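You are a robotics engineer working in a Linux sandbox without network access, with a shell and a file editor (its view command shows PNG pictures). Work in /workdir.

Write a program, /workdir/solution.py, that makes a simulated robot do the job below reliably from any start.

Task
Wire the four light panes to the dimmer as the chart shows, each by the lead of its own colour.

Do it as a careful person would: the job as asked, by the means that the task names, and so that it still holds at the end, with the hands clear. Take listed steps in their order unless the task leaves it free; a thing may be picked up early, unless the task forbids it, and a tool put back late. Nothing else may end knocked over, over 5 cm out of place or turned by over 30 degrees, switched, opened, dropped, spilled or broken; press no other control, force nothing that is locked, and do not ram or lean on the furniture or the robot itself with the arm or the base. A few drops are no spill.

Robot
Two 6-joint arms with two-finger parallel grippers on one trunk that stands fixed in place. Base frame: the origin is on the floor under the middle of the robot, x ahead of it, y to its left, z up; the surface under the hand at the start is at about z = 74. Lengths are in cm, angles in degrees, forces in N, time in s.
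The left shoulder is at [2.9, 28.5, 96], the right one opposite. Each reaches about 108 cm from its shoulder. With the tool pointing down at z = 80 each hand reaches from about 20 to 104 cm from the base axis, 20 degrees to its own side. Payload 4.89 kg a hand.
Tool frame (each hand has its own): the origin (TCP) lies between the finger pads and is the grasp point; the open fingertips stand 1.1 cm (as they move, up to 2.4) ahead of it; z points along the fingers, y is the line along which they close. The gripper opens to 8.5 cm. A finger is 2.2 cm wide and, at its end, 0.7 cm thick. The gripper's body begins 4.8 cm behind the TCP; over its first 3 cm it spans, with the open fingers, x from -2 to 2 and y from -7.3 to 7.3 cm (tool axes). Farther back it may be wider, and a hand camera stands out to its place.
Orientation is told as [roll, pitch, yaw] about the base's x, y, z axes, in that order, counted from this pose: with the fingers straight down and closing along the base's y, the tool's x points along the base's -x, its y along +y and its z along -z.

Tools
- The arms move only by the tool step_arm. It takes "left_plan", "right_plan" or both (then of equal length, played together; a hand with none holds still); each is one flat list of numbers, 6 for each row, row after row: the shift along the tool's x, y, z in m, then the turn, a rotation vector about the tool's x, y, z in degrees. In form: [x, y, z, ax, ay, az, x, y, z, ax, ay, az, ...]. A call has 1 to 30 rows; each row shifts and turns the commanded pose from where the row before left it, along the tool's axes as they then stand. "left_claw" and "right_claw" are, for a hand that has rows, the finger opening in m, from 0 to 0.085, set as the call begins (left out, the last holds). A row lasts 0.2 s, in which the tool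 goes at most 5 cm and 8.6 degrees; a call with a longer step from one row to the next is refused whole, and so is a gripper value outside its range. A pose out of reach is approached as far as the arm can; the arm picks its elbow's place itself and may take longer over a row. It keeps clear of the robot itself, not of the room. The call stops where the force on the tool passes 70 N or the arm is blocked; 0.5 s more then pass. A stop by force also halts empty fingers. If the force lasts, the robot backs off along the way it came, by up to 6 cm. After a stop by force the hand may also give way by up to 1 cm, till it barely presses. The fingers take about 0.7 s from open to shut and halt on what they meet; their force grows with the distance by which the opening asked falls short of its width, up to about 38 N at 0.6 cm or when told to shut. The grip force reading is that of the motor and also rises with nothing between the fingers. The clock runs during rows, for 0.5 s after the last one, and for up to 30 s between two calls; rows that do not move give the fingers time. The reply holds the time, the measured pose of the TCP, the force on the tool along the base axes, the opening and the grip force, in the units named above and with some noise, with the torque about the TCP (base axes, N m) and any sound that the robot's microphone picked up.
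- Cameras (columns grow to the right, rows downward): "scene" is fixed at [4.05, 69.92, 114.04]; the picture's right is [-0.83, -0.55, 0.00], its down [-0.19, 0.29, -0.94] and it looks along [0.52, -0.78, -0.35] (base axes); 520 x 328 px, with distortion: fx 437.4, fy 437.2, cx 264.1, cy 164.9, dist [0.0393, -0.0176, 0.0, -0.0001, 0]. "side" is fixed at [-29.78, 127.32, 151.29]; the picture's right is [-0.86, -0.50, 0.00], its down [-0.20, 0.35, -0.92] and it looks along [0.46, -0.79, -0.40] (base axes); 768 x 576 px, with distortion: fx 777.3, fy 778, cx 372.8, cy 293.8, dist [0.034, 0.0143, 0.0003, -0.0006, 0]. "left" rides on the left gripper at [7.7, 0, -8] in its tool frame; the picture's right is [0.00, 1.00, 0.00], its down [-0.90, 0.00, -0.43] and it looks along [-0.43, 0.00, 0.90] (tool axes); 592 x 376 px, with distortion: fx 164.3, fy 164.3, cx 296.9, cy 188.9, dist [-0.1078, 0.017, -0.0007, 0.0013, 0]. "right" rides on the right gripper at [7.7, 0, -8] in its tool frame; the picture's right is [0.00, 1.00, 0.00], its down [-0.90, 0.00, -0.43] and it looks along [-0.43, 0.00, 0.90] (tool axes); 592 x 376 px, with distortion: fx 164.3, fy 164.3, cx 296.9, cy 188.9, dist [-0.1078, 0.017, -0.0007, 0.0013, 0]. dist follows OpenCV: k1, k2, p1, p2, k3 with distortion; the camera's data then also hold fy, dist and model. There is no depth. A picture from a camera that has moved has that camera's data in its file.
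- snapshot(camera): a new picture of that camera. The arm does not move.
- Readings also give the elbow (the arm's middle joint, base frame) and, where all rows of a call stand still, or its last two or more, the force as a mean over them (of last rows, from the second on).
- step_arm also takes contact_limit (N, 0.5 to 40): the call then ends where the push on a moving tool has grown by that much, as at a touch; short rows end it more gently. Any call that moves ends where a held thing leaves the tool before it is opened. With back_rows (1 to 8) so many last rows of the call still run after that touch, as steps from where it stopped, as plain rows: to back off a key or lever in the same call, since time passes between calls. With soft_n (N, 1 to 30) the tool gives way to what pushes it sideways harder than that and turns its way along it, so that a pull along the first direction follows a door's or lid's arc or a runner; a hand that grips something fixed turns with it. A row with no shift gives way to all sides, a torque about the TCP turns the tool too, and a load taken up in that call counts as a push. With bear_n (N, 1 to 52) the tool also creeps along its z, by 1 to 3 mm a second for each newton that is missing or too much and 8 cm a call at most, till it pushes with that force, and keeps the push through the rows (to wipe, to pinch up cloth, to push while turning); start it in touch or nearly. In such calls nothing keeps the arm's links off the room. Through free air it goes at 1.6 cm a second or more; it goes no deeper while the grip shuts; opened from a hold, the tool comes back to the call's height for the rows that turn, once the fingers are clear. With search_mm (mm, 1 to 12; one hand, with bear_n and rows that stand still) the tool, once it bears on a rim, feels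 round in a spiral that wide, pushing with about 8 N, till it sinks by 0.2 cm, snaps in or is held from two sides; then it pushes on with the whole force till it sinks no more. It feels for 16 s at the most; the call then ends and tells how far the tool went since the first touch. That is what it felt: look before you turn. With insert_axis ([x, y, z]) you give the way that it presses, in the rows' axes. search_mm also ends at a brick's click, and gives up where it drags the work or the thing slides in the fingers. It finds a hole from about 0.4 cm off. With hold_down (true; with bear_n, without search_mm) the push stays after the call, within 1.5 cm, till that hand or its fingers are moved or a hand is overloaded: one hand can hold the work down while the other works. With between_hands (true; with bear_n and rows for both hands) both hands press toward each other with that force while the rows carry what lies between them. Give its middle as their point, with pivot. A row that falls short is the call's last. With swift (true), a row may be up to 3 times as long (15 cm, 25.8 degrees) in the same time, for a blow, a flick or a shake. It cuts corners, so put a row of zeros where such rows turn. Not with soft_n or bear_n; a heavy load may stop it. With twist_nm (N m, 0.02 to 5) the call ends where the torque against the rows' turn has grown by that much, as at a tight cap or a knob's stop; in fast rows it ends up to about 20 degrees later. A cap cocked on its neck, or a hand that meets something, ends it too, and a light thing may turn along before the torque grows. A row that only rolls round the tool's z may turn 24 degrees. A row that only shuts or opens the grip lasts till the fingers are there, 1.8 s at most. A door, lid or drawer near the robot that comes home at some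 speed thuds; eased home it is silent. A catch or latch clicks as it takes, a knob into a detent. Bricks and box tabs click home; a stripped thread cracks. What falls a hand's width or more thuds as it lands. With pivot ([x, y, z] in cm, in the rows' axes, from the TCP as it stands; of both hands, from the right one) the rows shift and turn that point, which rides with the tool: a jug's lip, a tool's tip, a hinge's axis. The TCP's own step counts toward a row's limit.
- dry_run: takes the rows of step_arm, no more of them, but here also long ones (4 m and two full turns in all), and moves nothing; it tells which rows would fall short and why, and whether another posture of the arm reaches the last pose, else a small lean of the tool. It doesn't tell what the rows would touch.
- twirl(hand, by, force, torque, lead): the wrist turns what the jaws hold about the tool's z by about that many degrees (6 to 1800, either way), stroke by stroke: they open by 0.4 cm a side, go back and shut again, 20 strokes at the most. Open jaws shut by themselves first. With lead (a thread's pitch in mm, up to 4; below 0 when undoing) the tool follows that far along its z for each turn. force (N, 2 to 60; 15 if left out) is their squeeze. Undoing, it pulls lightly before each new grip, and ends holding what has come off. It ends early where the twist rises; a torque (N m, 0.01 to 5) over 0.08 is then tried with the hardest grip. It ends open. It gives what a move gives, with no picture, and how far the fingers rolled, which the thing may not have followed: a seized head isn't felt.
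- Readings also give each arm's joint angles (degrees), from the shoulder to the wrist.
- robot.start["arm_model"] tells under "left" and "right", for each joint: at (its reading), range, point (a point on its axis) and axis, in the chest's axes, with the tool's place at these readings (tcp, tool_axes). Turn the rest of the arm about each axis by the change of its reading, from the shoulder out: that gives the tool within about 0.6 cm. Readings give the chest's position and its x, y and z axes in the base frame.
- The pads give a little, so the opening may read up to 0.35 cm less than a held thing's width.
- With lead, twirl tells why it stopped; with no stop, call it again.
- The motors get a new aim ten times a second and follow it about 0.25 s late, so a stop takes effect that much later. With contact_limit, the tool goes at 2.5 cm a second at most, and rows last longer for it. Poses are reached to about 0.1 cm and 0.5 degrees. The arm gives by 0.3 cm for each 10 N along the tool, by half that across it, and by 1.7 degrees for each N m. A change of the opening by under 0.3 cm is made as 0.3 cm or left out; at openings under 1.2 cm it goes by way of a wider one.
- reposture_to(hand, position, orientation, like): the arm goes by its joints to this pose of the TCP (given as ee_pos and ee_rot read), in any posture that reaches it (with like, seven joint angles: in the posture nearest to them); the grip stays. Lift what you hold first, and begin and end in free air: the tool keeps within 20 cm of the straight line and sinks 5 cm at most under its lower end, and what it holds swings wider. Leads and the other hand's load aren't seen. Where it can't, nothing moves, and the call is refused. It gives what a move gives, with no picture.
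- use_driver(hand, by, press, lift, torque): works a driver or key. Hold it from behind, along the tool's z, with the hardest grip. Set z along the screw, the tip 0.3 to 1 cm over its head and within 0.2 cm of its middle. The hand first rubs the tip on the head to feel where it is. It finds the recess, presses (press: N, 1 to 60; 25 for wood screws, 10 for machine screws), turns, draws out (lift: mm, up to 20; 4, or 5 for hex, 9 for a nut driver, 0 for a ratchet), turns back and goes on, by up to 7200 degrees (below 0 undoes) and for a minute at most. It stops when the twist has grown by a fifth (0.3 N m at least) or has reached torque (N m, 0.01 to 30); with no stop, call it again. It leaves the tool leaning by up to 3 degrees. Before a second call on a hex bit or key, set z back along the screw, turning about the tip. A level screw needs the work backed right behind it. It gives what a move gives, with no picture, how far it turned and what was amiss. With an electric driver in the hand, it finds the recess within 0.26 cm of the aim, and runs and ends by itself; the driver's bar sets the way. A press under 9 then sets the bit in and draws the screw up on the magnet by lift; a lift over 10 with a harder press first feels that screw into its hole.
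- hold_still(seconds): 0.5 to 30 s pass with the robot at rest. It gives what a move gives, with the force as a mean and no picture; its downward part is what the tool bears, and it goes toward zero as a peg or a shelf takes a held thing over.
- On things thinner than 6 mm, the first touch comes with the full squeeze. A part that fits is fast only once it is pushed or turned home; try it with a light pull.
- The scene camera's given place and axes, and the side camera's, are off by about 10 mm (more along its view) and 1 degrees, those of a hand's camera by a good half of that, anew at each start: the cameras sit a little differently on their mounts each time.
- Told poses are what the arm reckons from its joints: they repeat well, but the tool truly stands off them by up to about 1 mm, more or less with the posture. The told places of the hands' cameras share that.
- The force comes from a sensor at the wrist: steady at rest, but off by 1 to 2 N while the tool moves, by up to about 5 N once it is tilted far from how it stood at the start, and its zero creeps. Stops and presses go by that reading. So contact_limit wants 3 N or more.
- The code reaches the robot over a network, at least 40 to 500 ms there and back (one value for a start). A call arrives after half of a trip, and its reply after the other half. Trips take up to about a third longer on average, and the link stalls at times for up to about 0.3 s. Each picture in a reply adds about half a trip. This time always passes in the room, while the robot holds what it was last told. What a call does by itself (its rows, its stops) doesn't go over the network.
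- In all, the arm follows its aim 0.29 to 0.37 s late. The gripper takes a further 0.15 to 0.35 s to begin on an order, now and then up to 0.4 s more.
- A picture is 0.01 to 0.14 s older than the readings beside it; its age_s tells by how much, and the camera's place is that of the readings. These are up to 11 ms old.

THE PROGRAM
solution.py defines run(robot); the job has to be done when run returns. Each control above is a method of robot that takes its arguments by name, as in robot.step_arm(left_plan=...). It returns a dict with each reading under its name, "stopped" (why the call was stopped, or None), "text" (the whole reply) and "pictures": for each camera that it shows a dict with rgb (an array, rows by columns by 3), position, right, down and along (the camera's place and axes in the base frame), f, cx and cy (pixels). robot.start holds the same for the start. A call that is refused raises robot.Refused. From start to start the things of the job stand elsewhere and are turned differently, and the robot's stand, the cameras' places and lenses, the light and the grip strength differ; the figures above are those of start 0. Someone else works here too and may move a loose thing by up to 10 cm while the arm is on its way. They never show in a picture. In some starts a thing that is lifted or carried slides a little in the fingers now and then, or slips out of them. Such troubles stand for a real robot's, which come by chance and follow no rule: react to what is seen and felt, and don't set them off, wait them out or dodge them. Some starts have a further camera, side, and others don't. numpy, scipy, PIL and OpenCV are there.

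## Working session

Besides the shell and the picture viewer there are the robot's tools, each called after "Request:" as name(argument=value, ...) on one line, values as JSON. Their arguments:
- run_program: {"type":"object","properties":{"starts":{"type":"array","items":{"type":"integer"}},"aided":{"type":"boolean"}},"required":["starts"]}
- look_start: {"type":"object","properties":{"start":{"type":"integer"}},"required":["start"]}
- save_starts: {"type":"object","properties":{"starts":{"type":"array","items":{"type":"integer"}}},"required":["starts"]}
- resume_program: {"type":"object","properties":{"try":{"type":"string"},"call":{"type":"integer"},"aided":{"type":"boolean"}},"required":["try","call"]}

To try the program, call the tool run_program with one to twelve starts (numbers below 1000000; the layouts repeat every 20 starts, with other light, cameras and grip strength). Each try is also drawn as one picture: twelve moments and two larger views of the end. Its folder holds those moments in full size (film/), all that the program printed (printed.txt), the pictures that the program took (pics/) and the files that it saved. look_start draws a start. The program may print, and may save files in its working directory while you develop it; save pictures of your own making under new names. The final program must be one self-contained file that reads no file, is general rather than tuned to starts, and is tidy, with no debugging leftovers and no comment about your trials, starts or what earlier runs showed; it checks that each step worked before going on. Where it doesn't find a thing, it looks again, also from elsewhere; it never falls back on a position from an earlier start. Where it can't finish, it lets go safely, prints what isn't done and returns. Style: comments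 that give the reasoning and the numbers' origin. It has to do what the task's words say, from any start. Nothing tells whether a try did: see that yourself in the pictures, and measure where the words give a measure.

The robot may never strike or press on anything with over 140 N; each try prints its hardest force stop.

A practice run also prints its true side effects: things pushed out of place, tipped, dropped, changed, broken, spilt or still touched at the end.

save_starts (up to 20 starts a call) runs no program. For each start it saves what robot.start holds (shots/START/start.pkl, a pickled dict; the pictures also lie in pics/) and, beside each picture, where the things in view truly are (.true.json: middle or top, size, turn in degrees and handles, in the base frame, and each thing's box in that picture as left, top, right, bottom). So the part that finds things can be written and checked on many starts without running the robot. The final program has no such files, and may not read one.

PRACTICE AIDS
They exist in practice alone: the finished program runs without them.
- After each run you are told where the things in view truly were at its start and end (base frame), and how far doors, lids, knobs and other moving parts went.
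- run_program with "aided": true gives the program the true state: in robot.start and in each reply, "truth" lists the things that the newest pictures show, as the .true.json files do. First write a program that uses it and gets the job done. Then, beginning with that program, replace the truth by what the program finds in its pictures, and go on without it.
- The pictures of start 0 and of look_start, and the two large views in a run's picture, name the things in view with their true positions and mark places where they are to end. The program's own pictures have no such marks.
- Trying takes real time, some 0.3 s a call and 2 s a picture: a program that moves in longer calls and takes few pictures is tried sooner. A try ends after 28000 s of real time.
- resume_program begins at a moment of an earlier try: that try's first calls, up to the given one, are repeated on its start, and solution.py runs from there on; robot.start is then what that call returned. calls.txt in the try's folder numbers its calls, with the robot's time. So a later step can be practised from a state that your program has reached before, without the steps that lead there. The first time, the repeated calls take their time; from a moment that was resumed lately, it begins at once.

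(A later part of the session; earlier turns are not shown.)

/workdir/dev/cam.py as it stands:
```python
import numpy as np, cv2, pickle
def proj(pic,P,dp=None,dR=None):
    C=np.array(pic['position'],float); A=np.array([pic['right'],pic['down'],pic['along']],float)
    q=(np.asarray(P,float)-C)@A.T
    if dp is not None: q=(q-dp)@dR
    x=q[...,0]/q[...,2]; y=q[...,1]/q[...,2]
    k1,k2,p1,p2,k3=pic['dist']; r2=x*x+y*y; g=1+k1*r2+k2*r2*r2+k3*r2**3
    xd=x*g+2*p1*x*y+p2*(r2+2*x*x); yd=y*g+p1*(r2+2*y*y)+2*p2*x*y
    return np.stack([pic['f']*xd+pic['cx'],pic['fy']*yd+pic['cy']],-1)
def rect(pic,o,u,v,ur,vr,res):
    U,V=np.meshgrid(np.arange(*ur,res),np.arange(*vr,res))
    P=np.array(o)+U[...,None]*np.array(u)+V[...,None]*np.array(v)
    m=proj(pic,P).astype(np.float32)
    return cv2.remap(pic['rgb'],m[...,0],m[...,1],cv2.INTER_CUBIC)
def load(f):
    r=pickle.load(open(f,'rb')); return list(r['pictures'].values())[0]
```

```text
truly, at the start (base frame, cm): green lead middle [44.1, -24.3, 74.2]; green plug middle [39.0, -10.7, 74.5], turned 167.0 degrees; green plug middle [43.7, -9.8, 74.5], turned -172.0 degrees; amber lead middle [24.6, 15.1, 74.1]; amber plug middle [25.7, 0.9, 74.5], turned -167.0 degrees; amber plug middle [31.3, 1.7, 74.5], turned -162.0 degrees; red lead middle [41.5, 16.0, 74.2]; red plug middle [41.2, 1.4, 74.5], turned 22.0 degrees; red plug middle [45.9, 2.1, 74.5], turned 14.0 degrees; blue lead middle [31.3, -26.5, 74.2]; blue plug middle [30.2, -12.0, 74.5], turned 146.0 degrees; blue plug middle [35.0, -12.5, 74.5], turned -2.0 degrees; red and blue screen middle [56.4, -26.3, 84.0], turned -116.0 degrees; green and amber screen middle [61.0, 24.0, 83.9], turned -90.0 degrees; wiring chart middle [74.5, -8.3, 91.3], turned -92.0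 degrees; dimmer middle [59.4, -0.4, 77.3], turned -85.0 degrees
truly, at the end (base frame, cm): green lead middle [44.1, -24.3, 74.2]; green plug middle [39.0, -10.7, 74.5], turned 167.0 degrees; green plug middle [43.7, -9.8, 74.5], turned -172.0 degrees; amber lead middle [24.6, 15.1, 74.1]; amber plug middle [25.7, 0.9, 74.5], turned -167.0 degrees; amber plug middle [31.3, 1.7, 74.5], turned -162.0 degrees; red lead middle [41.5, 16.0, 74.2]; red plug middle [41.2, 1.4, 74.5], turned 22.0 degrees; red plug middle [45.9, 2.1, 74.5], turned 14.0 degrees; blue lead middle [31.3, -26.5, 74.2]; blue plug middle [30.2, -12.0, 74.5], turned 146.0 degrees; blue plug middle [35.0, -12.5, 74.5], turned -2.0 degrees; red and blue screen middle [56.4, -26.3, 84.0], turned -116.0 degrees; green and amber screen middle [61.0, 24.0, 83.9], turned -90.0 degrees; brass thumb nut middle [55.0, 43.0, 74.7], turned 90.0 degrees; brass thumb nut middle [60.5, 40.0, 74.7], turned 90.0 degrees
go left [49.03 -0.4  83.18] {} -> [49.07, -0.43, 83.1] [0.4, -40.1, -0.1] F [1.9, 1.3, 0.0] gap 8.51 0.0 stop None t 12.8 [] 0.6
go left [48.55  4.05 83.86] {} -> [48.53, 4.08, 84.0] [-0.1, -40.6, -35.0] F [1.6, 0.1, 0.2] gap 8.51 0.1 stop None t 15.4 [] 0.5
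go left [48.55 -4.85 83.86] {} -> [48.56, -4.82, 83.71] [0.5, -39.9, 34.7] F [1.8, 1.4, -0.5] gap 8.51 0.2 stop None t 18.8 [] 0.7
go left [46.07 -0.4  83.96] {} -> [46.1, -0.43, 83.97] [0.0, -57.8, 0.0] F [2.7, 0.8, 0.0] gap 8.51 0.1 stop None t 21.4 [] 0.5
go left [49.85 -0.4  84.68] {} -> [49.88, -0.42, 84.72] [0.1, -15.1, 0.0] F [0.6, 0.2, 0.0] gap 8.51 0.0 stop None t 24.3 [] 0.5
go left [ 40  30 100] {} -> [39.96, 30.01, 99.84] [-0.4, -10.3, 0.2] F [0.4, 0.7, 0.5] gap 8.51 0.2 stop None t 27.7 [] 0.7
go right [49.03 -0.4  83.18] {} -> [49.04, -0.43, 83.09] [0.1, -39.6, -0.3] F [0.6, 1.4, -0.8] gap 8.51 0.0 stop None t 30.7 [] 0.7
go right [48.55 -4.85 83.86] {} -> [48.57, -4.83, 83.92] [-0.2, -40.4, 35.3] F [0.2, 1.8, -0.4] gap 8.51 0.0 stop None t 33.3 [] 0.5
go right [48.55  4.05 83.86] {} -> [48.55, 4.11, 83.8] [-0.4, -40.1, -34.5] F [1.0, 0.8, -0.9] gap 8.51 0.1 stop None t 36.8 [] 0.7
go right [46.07 -0.4  83.96] {} -> [46.04, -0.38, 83.91] [0.4, -58.0, -0.6] F [1.0, 1.7, -1.0] gap 8.51 0.2 stop None t 39.4 [] 0.5
go right [49.85 -0.4  84.68] {} -> [49.87, -0.41, 84.71] [-0.2, -15.3, -0.1] F [0.0, 0.9, -0.5] gap 8.51 0.0 stop None t 42.2 [] 0.5
go right [ 40 -30 100] {} -> [40.15, -29.98, 100.06] [0.0, -9.8, 0.2] F [0.2, 0.8, -0.3] gap 8.51 0.0 stop None t 45.7 [] 0.7

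start 11: the program ran to its end; ended at 48 s after 31 calls; force stops 0; side effects: none; picture: runs/006_start11/film.png
truly, at the start (base frame, cm): green lead middle [45.2, -20.3, 74.2]; green plug middle [39.6, -6.9, 74.6], turned -115.0 degrees; green plug middle [44.3, -5.7, 74.5], turned 27.0 degrees; amber lead middle [38.1, 22.2, 74.3]; amber plug middle [32.1, 8.6, 74.5], turned 163.0 degrees; amber plug middle [36.6, 8.1, 74.5], turned -10.0 degrees; red lead middle [41.7, 24.8, 74.4]; red plug middle [42.9, 10.6, 74.5], turned 4.0 degrees; red plug middle [48.2, 11.6, 74.5], turned 15.0 degrees; blue lead middle [39.6, -13.1, 74.3]; blue plug middle [29.4, -2.7, 74.5], turned -147.0 degrees; blue plug middle [33.2, 0.0, 74.5], turned -147.0 degrees; red and blue screen middle [55.6, -30.8, 83.9], turned -112.0 degrees; green and amber screen middle [59.4, 18.4, 83.9], turned -93.0 degrees; brass thumb nut middle [60.5, 35.0, 74.7], turned 90.0 degrees; dimmer middle [59.7, -5.1, 77.3], turned -89.0 degrees
truly, at the end (base frame, cm): green lead middle [45.2, -20.3, 74.2]; green plug middle [39.6, -6.9, 74.6], turned -115.0 degrees; green plug middle [44.3, -5.7, 74.5], turned 27.0 degrees; amber lead middle [38.1, 22.2, 74.3]; amber plug middle [32.1, 8.6, 74.5], turned 163.0 degrees; amber plug middle [36.6, 8.1, 74.5], turned -10.0 degrees; red lead middle [41.7, 24.8, 74.4]; red plug middle [42.9, 10.6, 74.5], turned 4.0 degrees; red plug middle [48.2, 11.6, 74.5], turned 15.0 degrees; blue lead middle [39.6, -13.1, 74.3]; blue plug middle [29.4, -2.7, 74.5], turned -147.0 degrees; blue plug middle [33.2, 0.0, 74.5], turned -147.0 degrees; red and blue screen middle [55.6, -30.8, 83.9], turned -112.0 degrees; brass thumb nut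 middle [55.0, 38.0, 74.7], turned 90.0 degrees; green and amber screen middle [59.4, 18.4, 83.9], turned -93.0 degrees; brass thumb nut middle [55.0, 44.0, 74.7], turned 90.0 degrees
go left [49.33 -5.1  83.18] {} -> [49.34, -5.18, 83.17] [-0.2, -40.2, 0.1] F [-1.7, -0.3, 0.1] gap 8.52 0.0 stop None t 13.7 [] 0.6
go left [48.85 -0.65 83.86] {} -> [48.86, -0.65, 83.96] [0.2, -39.9, -35.3] F [-0.6, -0.6, 0.0] gap 8.52 0.1 stop None t 16.6 [] 0.5
go left [48.85 -9.55 83.86] {} -> [48.9, -9.55, 83.84] [0.0, -40.0, 35.2] F [-1.9, 0.5, -0.4] gap 8.52 0.1 stop None t 20.1 [] 0.7
go left [46.37 -5.1  83.96] {} -> [46.37, -5.14, 83.96] [-0.2, -57.9, 0.2] F [-2.0, -0.8, 0.1] gap 8.52 0.0 stop None t 22.7 [] 0.5
go left [50.15 -5.1  84.68] {} -> [50.13, -5.05, 84.67] [-0.1, -15.0, 0.2] F [-1.2, -0.1, -0.2] gap 8.52 0.0 stop None t 25.6 [] 0.5
go left [ 40  30 100] {} -> [40.11, 30.02, 100.09] [0.2, -10.2, -0.1] F [-0.4, -0.3, -0.1] gap 8.52 0.1 stop None t 29.3 [] 0.7
go right [49.33 -5.1  83.18] {} -> [49.41, -5.15, 83.14] [0.0, -39.9, -0.1] F [-1.0, 1.4, 1.0] gap 8.52 0.0 stop None t 32.2 [] 0.6
go right [48.85 -9.55 83.86] {} -> [48.93, -9.51, 83.9] [0.0, -40.2, 34.9] F [-1.1, 0.9, -0.4] gap 8.52 0.0 stop None t 34.9 [] 0.5
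go right [48.85 -0.65 83.86] {} -> [48.84, -0.75, 83.83] [-0.1, -40.1, -34.9] F [-1.1, 1.1, 1.0] gap 8.52 0.0 stop None t 38.4 [] 0.7
go right [46.37 -5.1  83.96] {} -> [46.39, -5.08, 83.99] [-0.3, -57.7, 0.3] F [-1.6, 2.0, 1.3] gap 8.52 0.0 stop None t 41.1 [] 0.5
go right [50.15 -5.1  84.68] {} -> [50.08, -5.06, 84.6] [0.0, -15.4, -0.2] F [-0.1, 0.5, -0.2] gap 8.52 0.1 stop None t 44.0 [] 0.6
go right [ 40 -30 100] {} -> [40.1, -30.01, 99.97] [0.2, -10.0, 0.0] F [0.3, 0.5, -0.1] gap 8.52 0.0 stop None t 47.3 [] 0.6
```

```bash
cd /workdir/runs; ls
```

```text
002_start0
003_start0
004_start0
005_start0
006_start0
006_start1
006_start10
006_start11
006_start2
006_start3
006_start4
006_start5
006_start6
006_start7
006_start8
006_start9
```

```bash
cd /workdir; sed -i "s/^        print('go',h.*/        if s.last['stopped']: print(s.last['stopped'])/" solution.py; grep -n "stopped" solution.py
```

```text
25:        if s.last['stopped']: print(s.last['stopped'])
37:    if b.last['stopped']: print(b.last['stopped'])
```

Request:
run_program(starts=[12,13,14,15,16,17,18,19], aided=true)

```text
start 12: the program ran to its end; ended at 33 s after 31 calls; force stops 0; side effects: none; picture: runs/007_start12/film.png
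truly, at the start (base frame, cm): green lead middle [48.4, -16.2, 74.2]; green plug middle [43.3, -3.5, 74.5], turned -164.0 degrees; green plug middle [47.6, -1.4, 74.5], turned 27.0 degrees; amber lead middle [32.8, 23.1, 74.2]; amber plug middle [27.7, 9.5, 74.5], turned 2.0 degrees; amber plug middle [32.4, 8.6, 74.5], turned -6.0 degrees; red lead middle [43.3, 29.5, 74.2]; red plug middle [43.7, 14.9, 74.5], turned 25.0 degrees; red plug middle [48.4, 15.8, 74.5], turned 17.0 degrees; blue lead middle [37.0, -18.2, 74.2]; blue plug middle [31.9, -4.6, 74.5], turned 163.0 degrees; blue plug middle [36.6, -3.7, 74.5], turned 15.0 degrees; red and blue screen middle [56.7, -24.3, 83.9], turned -101.0 degrees; green and amber screen middle [59.4, 23.9, 83.9], turned -82.0 degrees; brass thumb nut middle [60.5, 40.0, 74.7], turned 90.0 degrees; lantern roof middle [72.5, 44.5, 75.6], turned -90.0 degrees
truly, at the end (base frame, cm): green lead middle [48.4, -16.2, 74.2]; green plug middle [43.3, -3.5, 74.5], turned -164.0 degrees; green plug middle [47.6, -1.4, 74.5], turned 27.0 degrees; amber lead middle [32.8, 23.1, 74.2]; amber plug middle [27.7, 9.5, 74.5], turned 2.0 degrees; amber plug middle [32.4, 8.6, 74.5], turned -6.0 degrees; red lead middle [43.3, 29.5, 74.2]; red plug middle [43.7, 14.9, 74.5], turned 25.0 degrees; red plug middle [48.4, 15.8, 74.5], turned 17.0 degrees; blue lead middle [37.0, -18.2, 74.2]; blue plug middle [31.9, -4.6, 74.5], turned 163.0 degrees; blue plug middle [36.6, -3.7, 74.5], turned 15.0 degrees; red and blue screen middle [56.7, -24.3, 83.9], turned -101.0 degrees; green and amber screen middle [59.4, 23.9, 83.9], turned -82.0 degrees; brass thumb nut middle [55.0, 43.0, 74.7], turned 90.0 degrees; brass thumb nut middle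 [60.5, 40.0, 74.7], turned 90.0 degrees

start 13: the program ran to its end; ended at 35 s after 31 calls; force stops 0; side effects: none; picture: runs/007_start13/film.png
truly, at the start (base frame, cm): green lead middle [43.0, -29.7, 74.2]; green plug middle [39.0, -15.7, 74.5], turned 152.0 degrees; green plug middle [43.8, -15.1, 74.5], turned 11.0 degrees; amber lead middle [38.8, 23.7, 74.2]; amber plug middle [37.8, 9.2, 74.5], turned 19.0 degrees; amber plug middle [42.6, 9.6, 74.5], turned 10.0 degrees; red lead middle [49.3, 20.0, 74.2]; red plug middle [46.5, 5.7, 74.5], turned 12.0 degrees; red plug middle [51.3, 5.6, 74.5], turned 4.0 degrees; blue lead middle [30.6, -21.2, 74.2]; blue plug middle [29.0, -6.7, 74.5], turned 148.0 degrees; blue plug middle [33.8, -7.0, 74.5], turned 1.0 degrees; green and amber screen middle [59.2, 13.8, 83.9], turned -87.0 degrees; red and blue screen middle [59.3, -33.1, 83.9], turned -94.0 degrees; brass thumb nut middle [60.5, 30.0, 74.7], turned 90.0 degrees; brass thumb nut middle [55.0, 33.0, 74.7], turned 90.0 degrees
truly, at the end (base frame, cm): green lead middle [43.0, -29.7, 74.2]; green plug middle [39.0, -15.7, 74.5], turned 152.0 degrees; green plug middle [43.8, -15.1, 74.5], turned 11.0 degrees; amber lead middle [38.8, 23.7, 74.2]; amber plug middle [37.8, 9.2, 74.5], turned 19.0 degrees; amber plug middle [42.6, 9.6, 74.5], turned 10.0 degrees; red lead middle [49.3, 20.0, 74.2]; red plug middle [46.5, 5.7, 74.5], turned 12.0 degrees; red plug middle [51.3, 5.6, 74.5], turned 4.0 degrees; blue lead middle [30.6, -21.2, 74.2]; blue plug middle [29.0, -6.7, 74.5], turned 148.0 degrees; blue plug middle [33.8, -7.0, 74.5], turned 1.0 degrees; red and blue screen middle [59.3, -33.1, 83.9],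 turned -94.0 degrees; brass thumb nut middle [55.0, 33.0, 74.7], turned 90.0 degrees; brass thumb nut middle [55.0, 39.0, 74.7], turned 90.0 degrees; grooved post middle [58.2, 48.0, 81.5], turned 0.0 degrees

start 14: the program ran to its end; ended at 36 s after 31 calls; force stops 0; side effects: none; picture: runs/007_start14/film.png
truly, at the start (base frame, cm): green lead middle [50.9, -23.6, 74.2]; green plug middle [42.8, -11.5, 74.5], turned 71.0 degrees; green plug middle [47.2, -9.5, 74.5], turned 27.0 degrees; amber lead middle [38.3, 15.4, 74.2]; amber plug middle [35.7, 1.1, 74.5], turned 12.0 degrees; amber plug middle [40.5, 1.0, 74.5], turned 4.0 degrees; red lead middle [50.5, 15.6, 74.2]; red plug middle [50.1, 1.1, 74.5], turned 27.0 degrees; red plug middle [54.9, 1.8, 74.5], turned 14.0 degrees; blue lead middle [34.1, -28.9, 74.2]; blue plug middle [32.8, -14.4, 74.5], turned 147.0 degrees; blue plug middle [37.6, -14.8, 74.5], turned -1.0 degrees; red and blue screen middle [60.3, -23.1, 84.0], turned -86.0 degrees; green and amber screen middle [65.3, 23.9, 83.9], turned -88.0 degrees; dimmer middle [64.7, 0.0, 77.3], turned -87.0 degrees; brass thumb nut middle [60.0, 43.0, 74.7], turned 90.0 degrees
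truly, at the end (base frame, cm): green lead middle [50.9, -23.6, 74.2]; green plug middle [42.8, -11.5, 74.5], turned 71.0 degrees; green plug middle [47.2, -9.5, 74.5], turned 27.0 degrees; amber lead middle [38.3, 15.4, 74.2]; amber plug middle [35.7, 1.1, 74.5], turned 12.0 degrees; amber plug middle [40.5, 1.0, 74.5], turned 4.0 degrees; red lead middle [50.5, 15.6, 74.2]; red plug middle [50.1, 1.1, 74.5], turned 27.0 degrees; red plug middle [54.9, 1.8, 74.5], turned 14.0 degrees; blue lead middle [34.1, -28.9, 74.2]; blue plug middle [32.8, -14.4, 74.5], turned 147.0 degrees; blue plug middle [37.6, -14.8, 74.5], turned -1.0 degrees; red and blue screen middle [60.3, -23.1, 84.0], turned -86.0 degrees; green and amber screen middle [65.3, 23.9, 83.9], turned -88.0 degrees; brass thumb nut middle [60.0, 43.0, 74.7], turned 90.0 degrees; brass thumb nut middle [65.5, 40.0, 74.7], turned 90.0 degrees

start 15: the program ran to its end; ended at 35 s after 31 calls; force stops 0; side effects: none; picture: runs/007_start15/film.png
truly, at the start (base frame, cm): green lead middle [42.7, -30.8, 74.2]; green plug middle [43.6, -16.3, 74.5], turned 132.0 degrees; green plug middle [48.2, -17.3, 74.5], turned -9.0 degrees; amber lead middle [40.5, 26.5, 74.3]; amber plug middle [31.6, 13.9, 74.5], turned -28.0 degrees; amber plug middle [34.9, 14.3, 74.5], turned 151.0 degrees; red lead middle [44.2, 20.1, 74.3]; red plug middle [41.2, 4.2, 74.5], turned 172.0 degrees; red plug middle [45.9, 7.8, 74.5], turned 168.0 degrees; blue lead middle [30.5, -27.3, 74.2]; blue plug middle [30.8, -12.8, 74.5], turned 140.0 degrees; blue plug middle [35.5, -13.7, 74.5], turned -7.0 degrees; green and amber screen middle [55.3, 24.9, 83.9], turned -79.0 degrees; red and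 blue screen middle [57.3, -23.1, 83.9], turned -91.0 degrees; wiring chart middle [77.4, -10.8, 91.3], turned -77.0 degrees; dimmer middle [58.6, 0.2, 77.3], turned -90.0 degrees
truly, at the end (base frame, cm): green lead middle [42.7, -30.8, 74.2]; green plug middle [43.6, -16.3, 74.5], turned 132.0 degrees; green plug middle [48.2, -17.3, 74.5], turned -9.0 degrees; amber lead middle [40.5, 26.5, 74.3]; amber plug middle [31.6, 13.9, 74.5], turned -28.0 degrees; amber plug middle [34.9, 14.3, 74.5], turned 151.0 degrees; red lead middle [44.2, 20.1, 74.3]; red plug middle [41.2, 4.2, 74.5], turned 172.0 degrees; red plug middle [45.9, 7.8, 74.5], turned 168.0 degrees; blue lead middle [30.5, -27.3, 74.2]; blue plug middle [30.8, -12.8, 74.5], turned 140.0 degrees; blue plug middle [35.5, -13.7, 74.5], turned -7.0 degrees; green and amber screen middle [55.3, 24.9, 83.9], turned -79.0 degrees; red and blue screen middle [57.3, -23.1, 83.9], turned -91.0 degrees; brass thumb nut middle [55.0, 43.0, 74.7], turned 90.0 degrees; brass thumb nut middle [60.5, 40.0, 74.7], turned 90.0 degrees

start 16: the program ran to its end; ended at 36 s after 31 calls; force stops 0; side effects: none; picture: runs/007_start16/film.png
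truly, at the start (base frame, cm): green lead middle [51.4, -23.3, 74.2]; green plug middle [45.7, -10.9, 74.5], turned -168.0 degrees; green plug middle [49.8, -8.5, 74.5], turned 32.0 degrees; amber lead middle [47.0, 32.6, 74.2]; amber plug middle [47.7, 18.1, 74.5], turned 25.0 degrees; amber plug middle [52.4, 19.1, 74.5], turned 17.0 degrees; red lead middle [55.6, 13.5, 74.2]; red plug middle [49.1, 0.5, 74.5], turned 128.0 degrees; red plug middle [53.7, -0.9, 74.5], turned -8.0 degrees; blue lead middle [34.8, -21.6, 74.2]; blue plug middle [33.4, -7.1, 74.5], turned 147.0 degrees; blue plug middle [38.1, -7.4, 74.5], turned 0.0 degrees; green and amber screen middle [65.0, 23.8, 83.9], turned -86.0 degrees; brass thumb nut middle [65.5, 40.0, 74.7], turned 90.0 degrees; wiring chart middle [79.8, 1.2, 91.3], turned -87.0 degrees; red and blue screen middle [60.7, -22.1, 83.9], turned -80.0 degrees
truly, at the end (base frame, cm): green lead middle [51.4, -23.3, 74.2]; green plug middle [45.7, -10.9, 74.5], turned -168.0 degrees; green plug middle [49.8, -8.5, 74.5], turned 32.0 degrees; amber lead middle [47.0, 32.6, 74.2]; amber plug middle [47.7, 18.1, 74.5], turned 25.0 degrees; amber plug middle [52.4, 19.1, 74.5], turned 17.0 degrees; red lead middle [55.6, 13.5, 74.2]; red plug middle [49.1, 0.5, 74.5], turned 128.0 degrees; red plug middle [53.7, -0.9, 74.5], turned -8.0 degrees; blue lead middle [34.8, -21.6, 74.2]; blue plug middle [33.4, -7.1, 74.5], turned 147.0 degrees; blue plug middle [38.1, -7.4, 74.5], turned 0.0 degrees; red and blue screen middle [60.7, -22.1, 83.9], turned -80.0 degrees; green and amber screen middle [65.0, 23.8, 83.9], turned -86.0 degrees; brass thumb nut middle [60.0, 43.0, 74.7], turned 90.0 degrees; brass thumb nut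 middle [65.5, 40.0, 74.7], turned 90.0 degrees

start 17: the program ran to its end; ended at 36 s after 31 calls; force stops 0; side effects: none; picture: runs/007_start17/film.png
truly, at the start (base frame, cm): green lead middle [48.8, -26.0, 74.2]; green plug middle [44.7, -12.0, 74.5], turned 152.0 degrees; green plug middle [49.4, -11.4, 74.5], turned 11.0 degrees; amber lead middle [33.9, 33.2, 74.2]; amber plug middle [33.5, 18.6, 74.5], turned 24.0 degrees; amber plug middle [37.9, 19.3, 74.5], turned 8.0 degrees; red lead middle [41.3, 27.0, 74.2]; red plug middle [39.2, 12.6, 74.5], turned 6.0 degrees; red plug middle [43.9, 12.7, 74.5], turned 13.0 degrees; blue lead middle [32.0, -14.6, 74.2]; blue plug middle [32.7, 0.0, 74.5], turned 139.0 degrees; blue plug middle [37.4, -1.1, 74.5], turned -9.0 degrees; green and amber screen middle [59.2, 25.2, 83.9], turned -82.0 degrees; lantern roof middle [72.5, 44.5, 75.6], turned -90.0 degrees; brass thumb nut middle [60.5, 40.0, 74.7], turned 90.0 degrees; roof rest middle [72.5, 44.5, 74.6], turned -90.0 degrees
truly, at the end (base frame, cm): green lead middle [48.8, -26.0, 74.2]; green plug middle [44.7, -12.0, 74.5], turned 152.0 degrees; green plug middle [49.4, -11.4, 74.5], turned 11.0 degrees; amber lead middle [33.9, 33.2, 74.2]; amber plug middle [33.5, 18.6, 74.5], turned 24.0 degrees; amber plug middle [37.9, 19.3, 74.5], turned 8.0 degrees; red lead middle [41.3, 27.0, 74.2]; red plug middle [39.2, 12.6, 74.5], turned 6.0 degrees; red plug middle [43.9, 12.7, 74.5], turned 13.0 degrees; blue lead middle [32.0, -14.6, 74.2]; blue plug middle [32.7, 0.0, 74.5], turned 139.0 degrees; blue plug middle [37.4, -1.1, 74.5], turned -9.0 degrees; green and amber screen middle [59.2, 25.2, 83.9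], turned -82.0 degrees; red and blue screen middle [59.7, -23.8, 83.9], turned -89.0 degrees; brass thumb nut middle [55.0, 43.0, 74.7], turned 90.0 degrees; brass thumb nut middle [60.5, 40.0, 74.7], turned 90.0 degrees

start 18: the program ran to its end; ended at 34 s after 31 calls; force stops 0; side effects: none; picture: runs/007_start18/film.png
truly, at the start (base frame, cm): green lead middle [39.7, -15.9, 74.5]; green plug middle [39.1, -1.6, 74.5], turned 4.0 degrees; green plug middle [43.8, -2.3, 74.5], turned -7.0 degrees; amber lead middle [31.6, 25.4, 74.3]; amber plug middle [26.6, 11.8, 74.5], turned -3.0 degrees; amber plug middle [31.3, 10.8, 74.5], turned -8.0 degrees; red lead middle [35.1, 22.7, 74.3]; red plug middle [38.3, 8.5, 74.5], turned 19.0 degrees; red plug middle [42.6, 10.3, 74.5], turned 23.0 degrees; blue lead middle [39.6, -24.8, 74.2]; blue plug middle [31.9, -12.5, 74.5], turned 54.0 degrees; blue plug middle [36.3, -10.7, 74.5], turned 26.0 degrees; red and blue screen middle [56.5, -23.9, 83.9], turned -99.0 degrees; green and amber screen middle [58.7, 24.2, 83.9], turned -103.0 degrees; wiring chart middle [74.8, 7.4, 91.3], turned -93.0 degrees; brass thumb nut middle [60.5, 40.0, 74.7], turned 90.0 degrees
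truly, at the end (base frame, cm): green lead middle [39.7, -15.9, 74.5]; green plug middle [39.1, -1.6, 74.5], turned 4.0 degrees; green plug middle [43.8, -2.3, 74.5], turned -7.0 degrees; amber lead middle [31.6, 25.4, 74.3]; amber plug middle [26.6, 11.8, 74.5], turned -3.0 degrees; amber plug middle [31.3, 10.8, 74.5], turned -8.0 degrees; red lead middle [35.1, 22.7, 74.3]; red plug middle [38.3, 8.5, 74.5], turned 19.0 degrees; red plug middle [42.6, 10.3, 74.5], turned 23.0 degrees; blue lead middle [39.6, -24.8, 74.2]; blue plug middle [31.9, -12.5, 74.5], turned 54.0 degrees; blue plug middle [36.3, -10.7, 74.5], turned 26.0 degrees; red and blue screen middle [56.5, -23.9, 83.9], turned -99.0 degrees; green and amber screen middle [58.7, 24.2, 83.9], turned -103.0 degrees; brass thumb nut middle [55.0, 43.0, 74.7], turned 90.0 degrees; brass thumb nut middle [60.5, 40.0, 74.7], turned 90.0 degrees

start 19: the program ran to its end; ended at 36 s after 31 calls; force stops 0; side effects: none; picture: runs/007_start19/film.png
truly, at the start (base frame, cm): green lead middle [37.5, -31.9, 74.2]; green plug middle [38.9, -17.4, 74.5], turned 130.0 degrees; green plug middle [43.5, -18.6, 74.5], turned -11.0 degrees; amber lead middle [49.6, 2.8, 74.2]; amber plug middle [38.9, -7.0, 74.5], turned -34.0 degrees; amber plug middle [42.6, -9.9, 74.5], turned 141.0 degrees; red lead middle [52.7, 25.1, 74.2]; red plug middle [43.7, 13.6, 74.5], turned -23.0 degrees; red plug middle [47.9, 11.3, 74.5], turned 149.0 degrees; blue lead middle [30.0, -21.1, 74.2]; blue plug middle [28.4, -6.6, 74.5], turned 148.0 degrees; blue plug middle [33.2, -6.9, 74.5], turned 0.0 degrees; green and amber screen middle [59.0, 18.4, 84.0], turned -91.0 degrees; red and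 blue screen middle [59.2, -28.3, 83.9], turned -90.0 degrees; dimmer middle [58.8, -5.1, 77.4], turned -84.0 degrees; brass thumb nut middle [60.5, 35.0, 74.7], turned 90.0 degrees
truly, at the end (base frame, cm): green lead middle [37.5, -31.9, 74.2]; green plug middle [38.9, -17.4, 74.5], turned 130.0 degrees; green plug middle [43.5, -18.6, 74.5], turned -11.0 degrees; amber lead middle [49.6, 2.8, 74.2]; amber plug middle [38.9, -7.0, 74.5], turned -34.0 degrees; amber plug middle [42.6, -9.9, 74.5], turned 141.0 degrees; red lead middle [52.7, 25.1, 74.2]; red plug middle [43.7, 13.6, 74.5], turned -23.0 degrees; red plug middle [47.9, 11.3, 74.5], turned 149.0 degrees; blue lead middle [30.0, -21.1, 74.2]; blue plug middle [28.4, -6.6, 74.5], turned 148.0 degrees; blue plug middle [33.2, -6.9, 74.5], turned 0.0 degrees; red and blue screen middle [59.2, -28.3, 83.9], turned -90.0 degrees; brass thumb nut middle [55.0, 38.0, 74.7], turned 90.0 degrees; green and amber screen middle [59.0, 18.4, 84.0], turned -91.0 degrees; brass thumb nut middle [55.0, 44.0, 74.7], turned 90.0 degrees
```

```bash
cd /workdir; mkdir -p survey; for s in $(seq 0 19); do cp runs/00[67]_start$s/survey.pkl survey/$s.pkl; done
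cat > dev/x2.py <<'E'
import sys; sys.path.insert(0,'dev')
from cam import *
ims=[]
for s in [5,7,8,19,14,16]:
    L=pickle.load(open(f'survey/{s}.pkl','rb'))['log']
    a=L[2]['pic']['rgb'][::-1,::-1][100:340,130:470]
    ims.append(cv2.resize(a,None,fx=2,fy=2,interpolation=cv2.INTER_CUBIC))
cv2.imwrite('dev/t.png',np.vstack([np.hstack(ims[i:i+2]) for i in (0,2,4)])[...,::-1])
L=pickle.load(open(f'survey/10.pkl','rb'))['log']
cv2.imwrite('dev/t2.png',np.vstack([np.hstack([L[j]['pic']['rgb'][::-1,::-1] for j in r]) for r in ((0,1,2),(3,4,5),(6,8,9))])[...,::-1])
E
python3 dev/x2.py
```

```text
(no output)
```

View /workdir/dev/t.png

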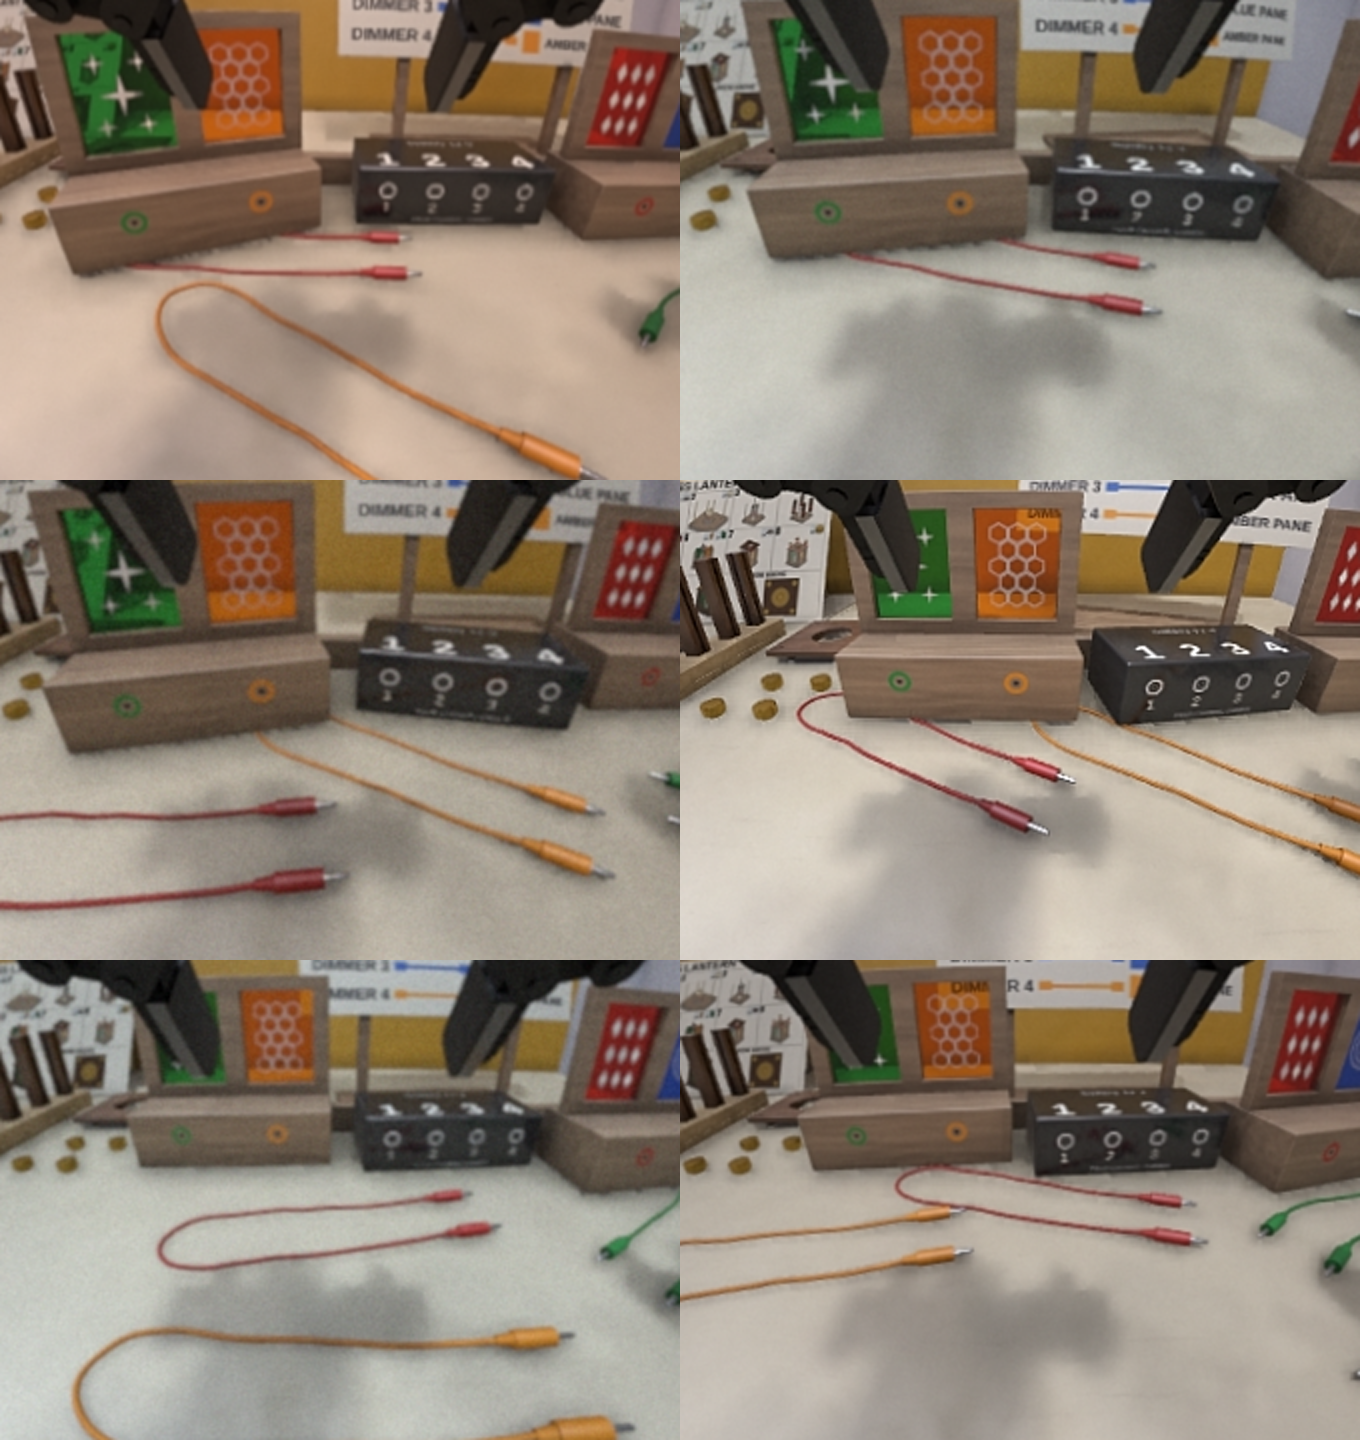

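View /workdir/dev/t2.png

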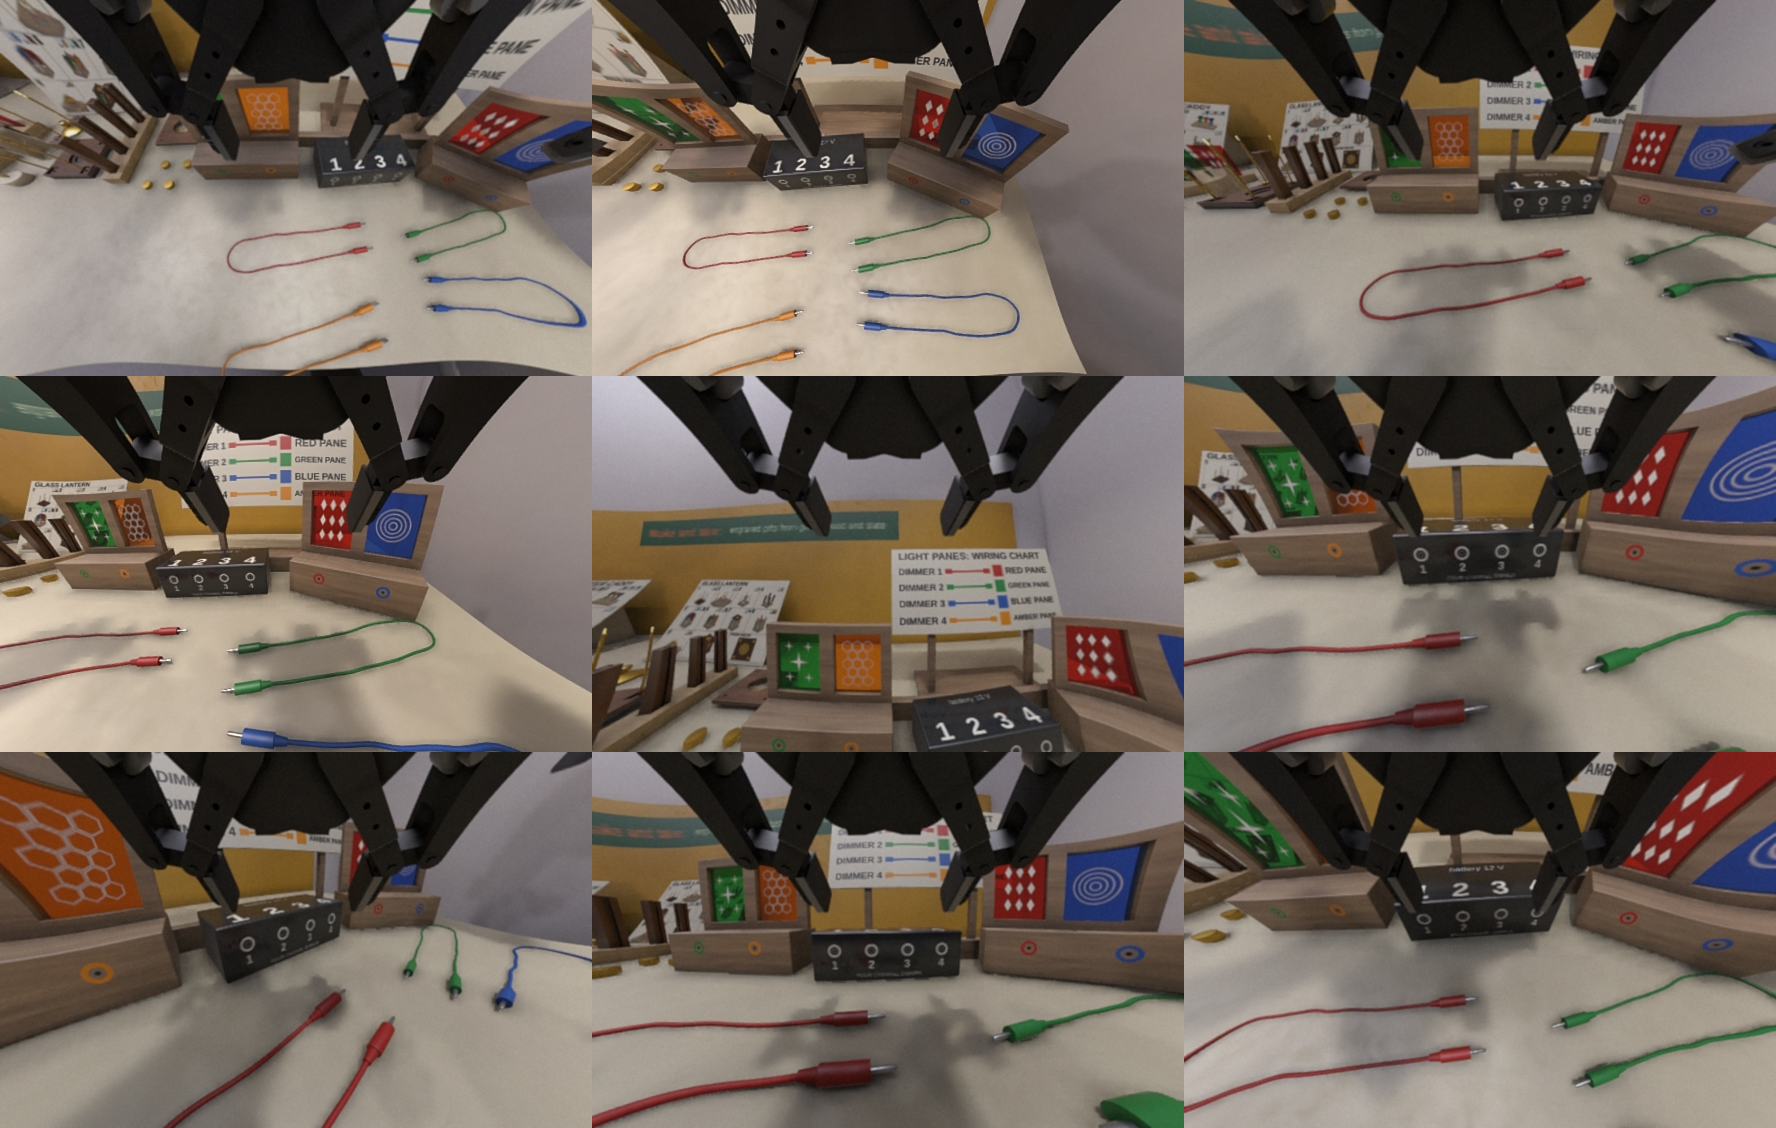

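```bash
cd /workdir; cat > dev/x3.py <<'E'
import sys; sys.path.insert(0,'dev')
from cam import *
np.set_printoptions(precision=2,suppress=True,linewidth=200)
for s in range(20):
    L=pickle.load(open(f'survey/{s}.pkl','rb'))['log']
    for e in L[:2]:
        pic=e['pic']; im=pic['rgb'].astype(float)
        t=rect(pic,[0,0,74],[1,0,0],[0,1,0],(30,46),(-25,25),0.3).reshape(-1,3); w=np.median(t,0)
        out={}
        for th in e['truth']:
            if 'plug' in th['name']:
                u,v=proj(pic,th['centre']).round().astype(int)
                if not(5<u<587 and 5<v<200): continue
                p=im[v-4:v+5,u-4:u+5].reshape(-1,3)/w
                a=(p[:,0]-p[:,1])/p.sum(1); b=((p[:,0]+p[:,1])/2-p[:,2])/p.sum(1)*1.155
                m=np.hypot(a,b); k=np.argsort(m)[-8:]
                out[th['name'][:-5]]=f"{np.degrees(np.arctan2(b[k].mean(),a[k].mean())):5.0f} {m[k].mean():.2f} {p[k].mean():.2f}"
        if s%2==0 or e is L[0]: print(s,w,' | '.join(f"{k[0]} {out.get(k,'')}" for k in ('red','amber','green','blue')))
E
python3 dev/x3.py
```

```text
0 [182. 169. 158.] r    28 0.33 0.47 | a    60 0.28 0.68 | g   168 0.24 0.49 | b  -104 0.39 0.48
0 [190. 177. 169.] r    29 0.36 0.39 | a    59 0.33 0.56 | g   168 0.18 0.47 | b  -104 0.32 0.49
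1 [201. 184. 166.] r    28 0.28 0.56 | a    60 0.23 0.79 | g   169 0.20 0.52 | b  -105 0.34 0.63
2 [172. 161. 147.] r    28 0.32 0.46 | a    61 0.30 0.62 | g   168 0.23 0.42 | b  -105 0.40 0.47
2 [209. 188. 174.] r    26 0.24 0.50 | a    60 0.32 0.62 | g   170 0.15 0.50 | b  -103 0.28 0.56
3 [185. 174. 162.] r    26 0.26 0.58 | a    59 0.22 0.80 | g   168 0.23 0.48 | b  -105 0.37 0.53
4 [185. 171. 159.] r    28 0.32 0.51 | a    62 0.29 0.67 | g   168 0.25 0.47 | b  -105 0.39 0.50
4 [194. 179. 166.] r    31 0.40 0.34 | a    61 0.40 0.43 | g   164 0.21 0.40 | b  -104 0.36 0.42
5 [201. 176. 158.] r    27 0.25 0.55 | a    60 0.26 0.76 | g   164 0.25 0.43 | b  -104 0.35 0.56
6 [204. 190. 171.] r    28 0.28 0.51 | a    61 0.22 0.77 | g   168 0.22 0.47 | b  -105 0.30 0.62
6 [190. 176. 164.] r    28 0.34 0.46 | a    61 0.32 0.56 | g   162 0.24 0.35 | b  -105 0.36 0.42
7 [182. 180. 171.] r    26 0.27 0.51 | a    60 0.28 0.65 | g   169 0.24 0.45 | b  -105 0.36 0.54
8 [168. 160. 148.] r    28 0.28 0.60 | a    59 0.25 0.78 | g   166 0.24 0.47 | b  -106 0.40 0.47
8 [199. 187. 176.] r    30 0.33 0.34 | a    61 0.31 0.53 | g   164 0.22 0.38 | b  -104 0.37 0.38
9 [190. 160. 141.] r    30 0.43 0.41 | a    62 0.37 0.50 | g   161 0.25 0.40 | b  -104 0.36 0.55
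10 [178. 168. 156.] r    27 0.28 0.53 | a    60 0.27 0.77 | g   165 0.27 0.44 | b  -105 0.38 0.54
10 [202. 187. 170.] r    30 0.31 0.42 | a    60 0.30 0.54 | g   161 0.21 0.39 | b  -105 0.36 0.40
11 [222. 206. 190.] r    29 0.28 0.55 | a    60 0.28 0.65 | g   168 0.24 0.48 | b  -105 0.34 0.52
12 [201. 190. 175.] r    24 0.22 0.61 | a    60 0.28 0.66 | g   169 0.24 0.50 | b  -105 0.35 0.57
12 [247. 230. 212.] r    25 0.23 0.55 | a    60 0.32 0.56 | g   173 0.14 0.60 | b  -103 0.25 0.59
13 [200. 182. 168.] r    27 0.29 0.47 | a    61 0.28 0.69 | g   164 0.25 0.36 | b  -104 0.35 0.47
14 [201. 202. 194.] r    27 0.28 0.52 | a    61 0.28 0.74 | g   168 0.25 0.47 | b  -105 0.38 0.55
14 [191. 183. 173.] r    30 0.35 0.36 | a    61 0.32 0.57 | g   166 0.22 0.40 | b  -105 0.38 0.40
15 [199. 182. 165.] r    28 0.28 0.53 | a    59 0.21 0.85 | g   167 0.22 0.37 | b  -105 0.36 0.58
16 [210. 201. 191.] r    28 0.29 0.47 | a    57 0.24 0.51 | g   166 0.25 0.45 | b  -105 0.35 0.55
16 [220. 216. 208.] r    27 0.23 0.53 | a    56 0.21 0.49 | g   169 0.17 0.49 | b  -104 0.27 0.58
17 [169. 155. 142.] r    27 0.30 0.56 | a    60 0.28 0.63 | g   165 0.25 0.44 | b  -105 0.34 0.60
18 [197. 179. 162.] r    29 0.35 0.48 | a    61 0.34 0.58 | g   167 0.22 0.49 | b  -108 0.38 0.43
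18 [187. 175. 166.] r    27 0.27 0.56 | a    60 0.32 0.58 | g   172 0.15 0.56 | b  -107 0.26 0.54
19 [214. 204. 192.] r    29 0.36 0.40 | a    61 0.32 0.52 | g   164 0.29 0.36 | b  -105 0.37 0.46
```

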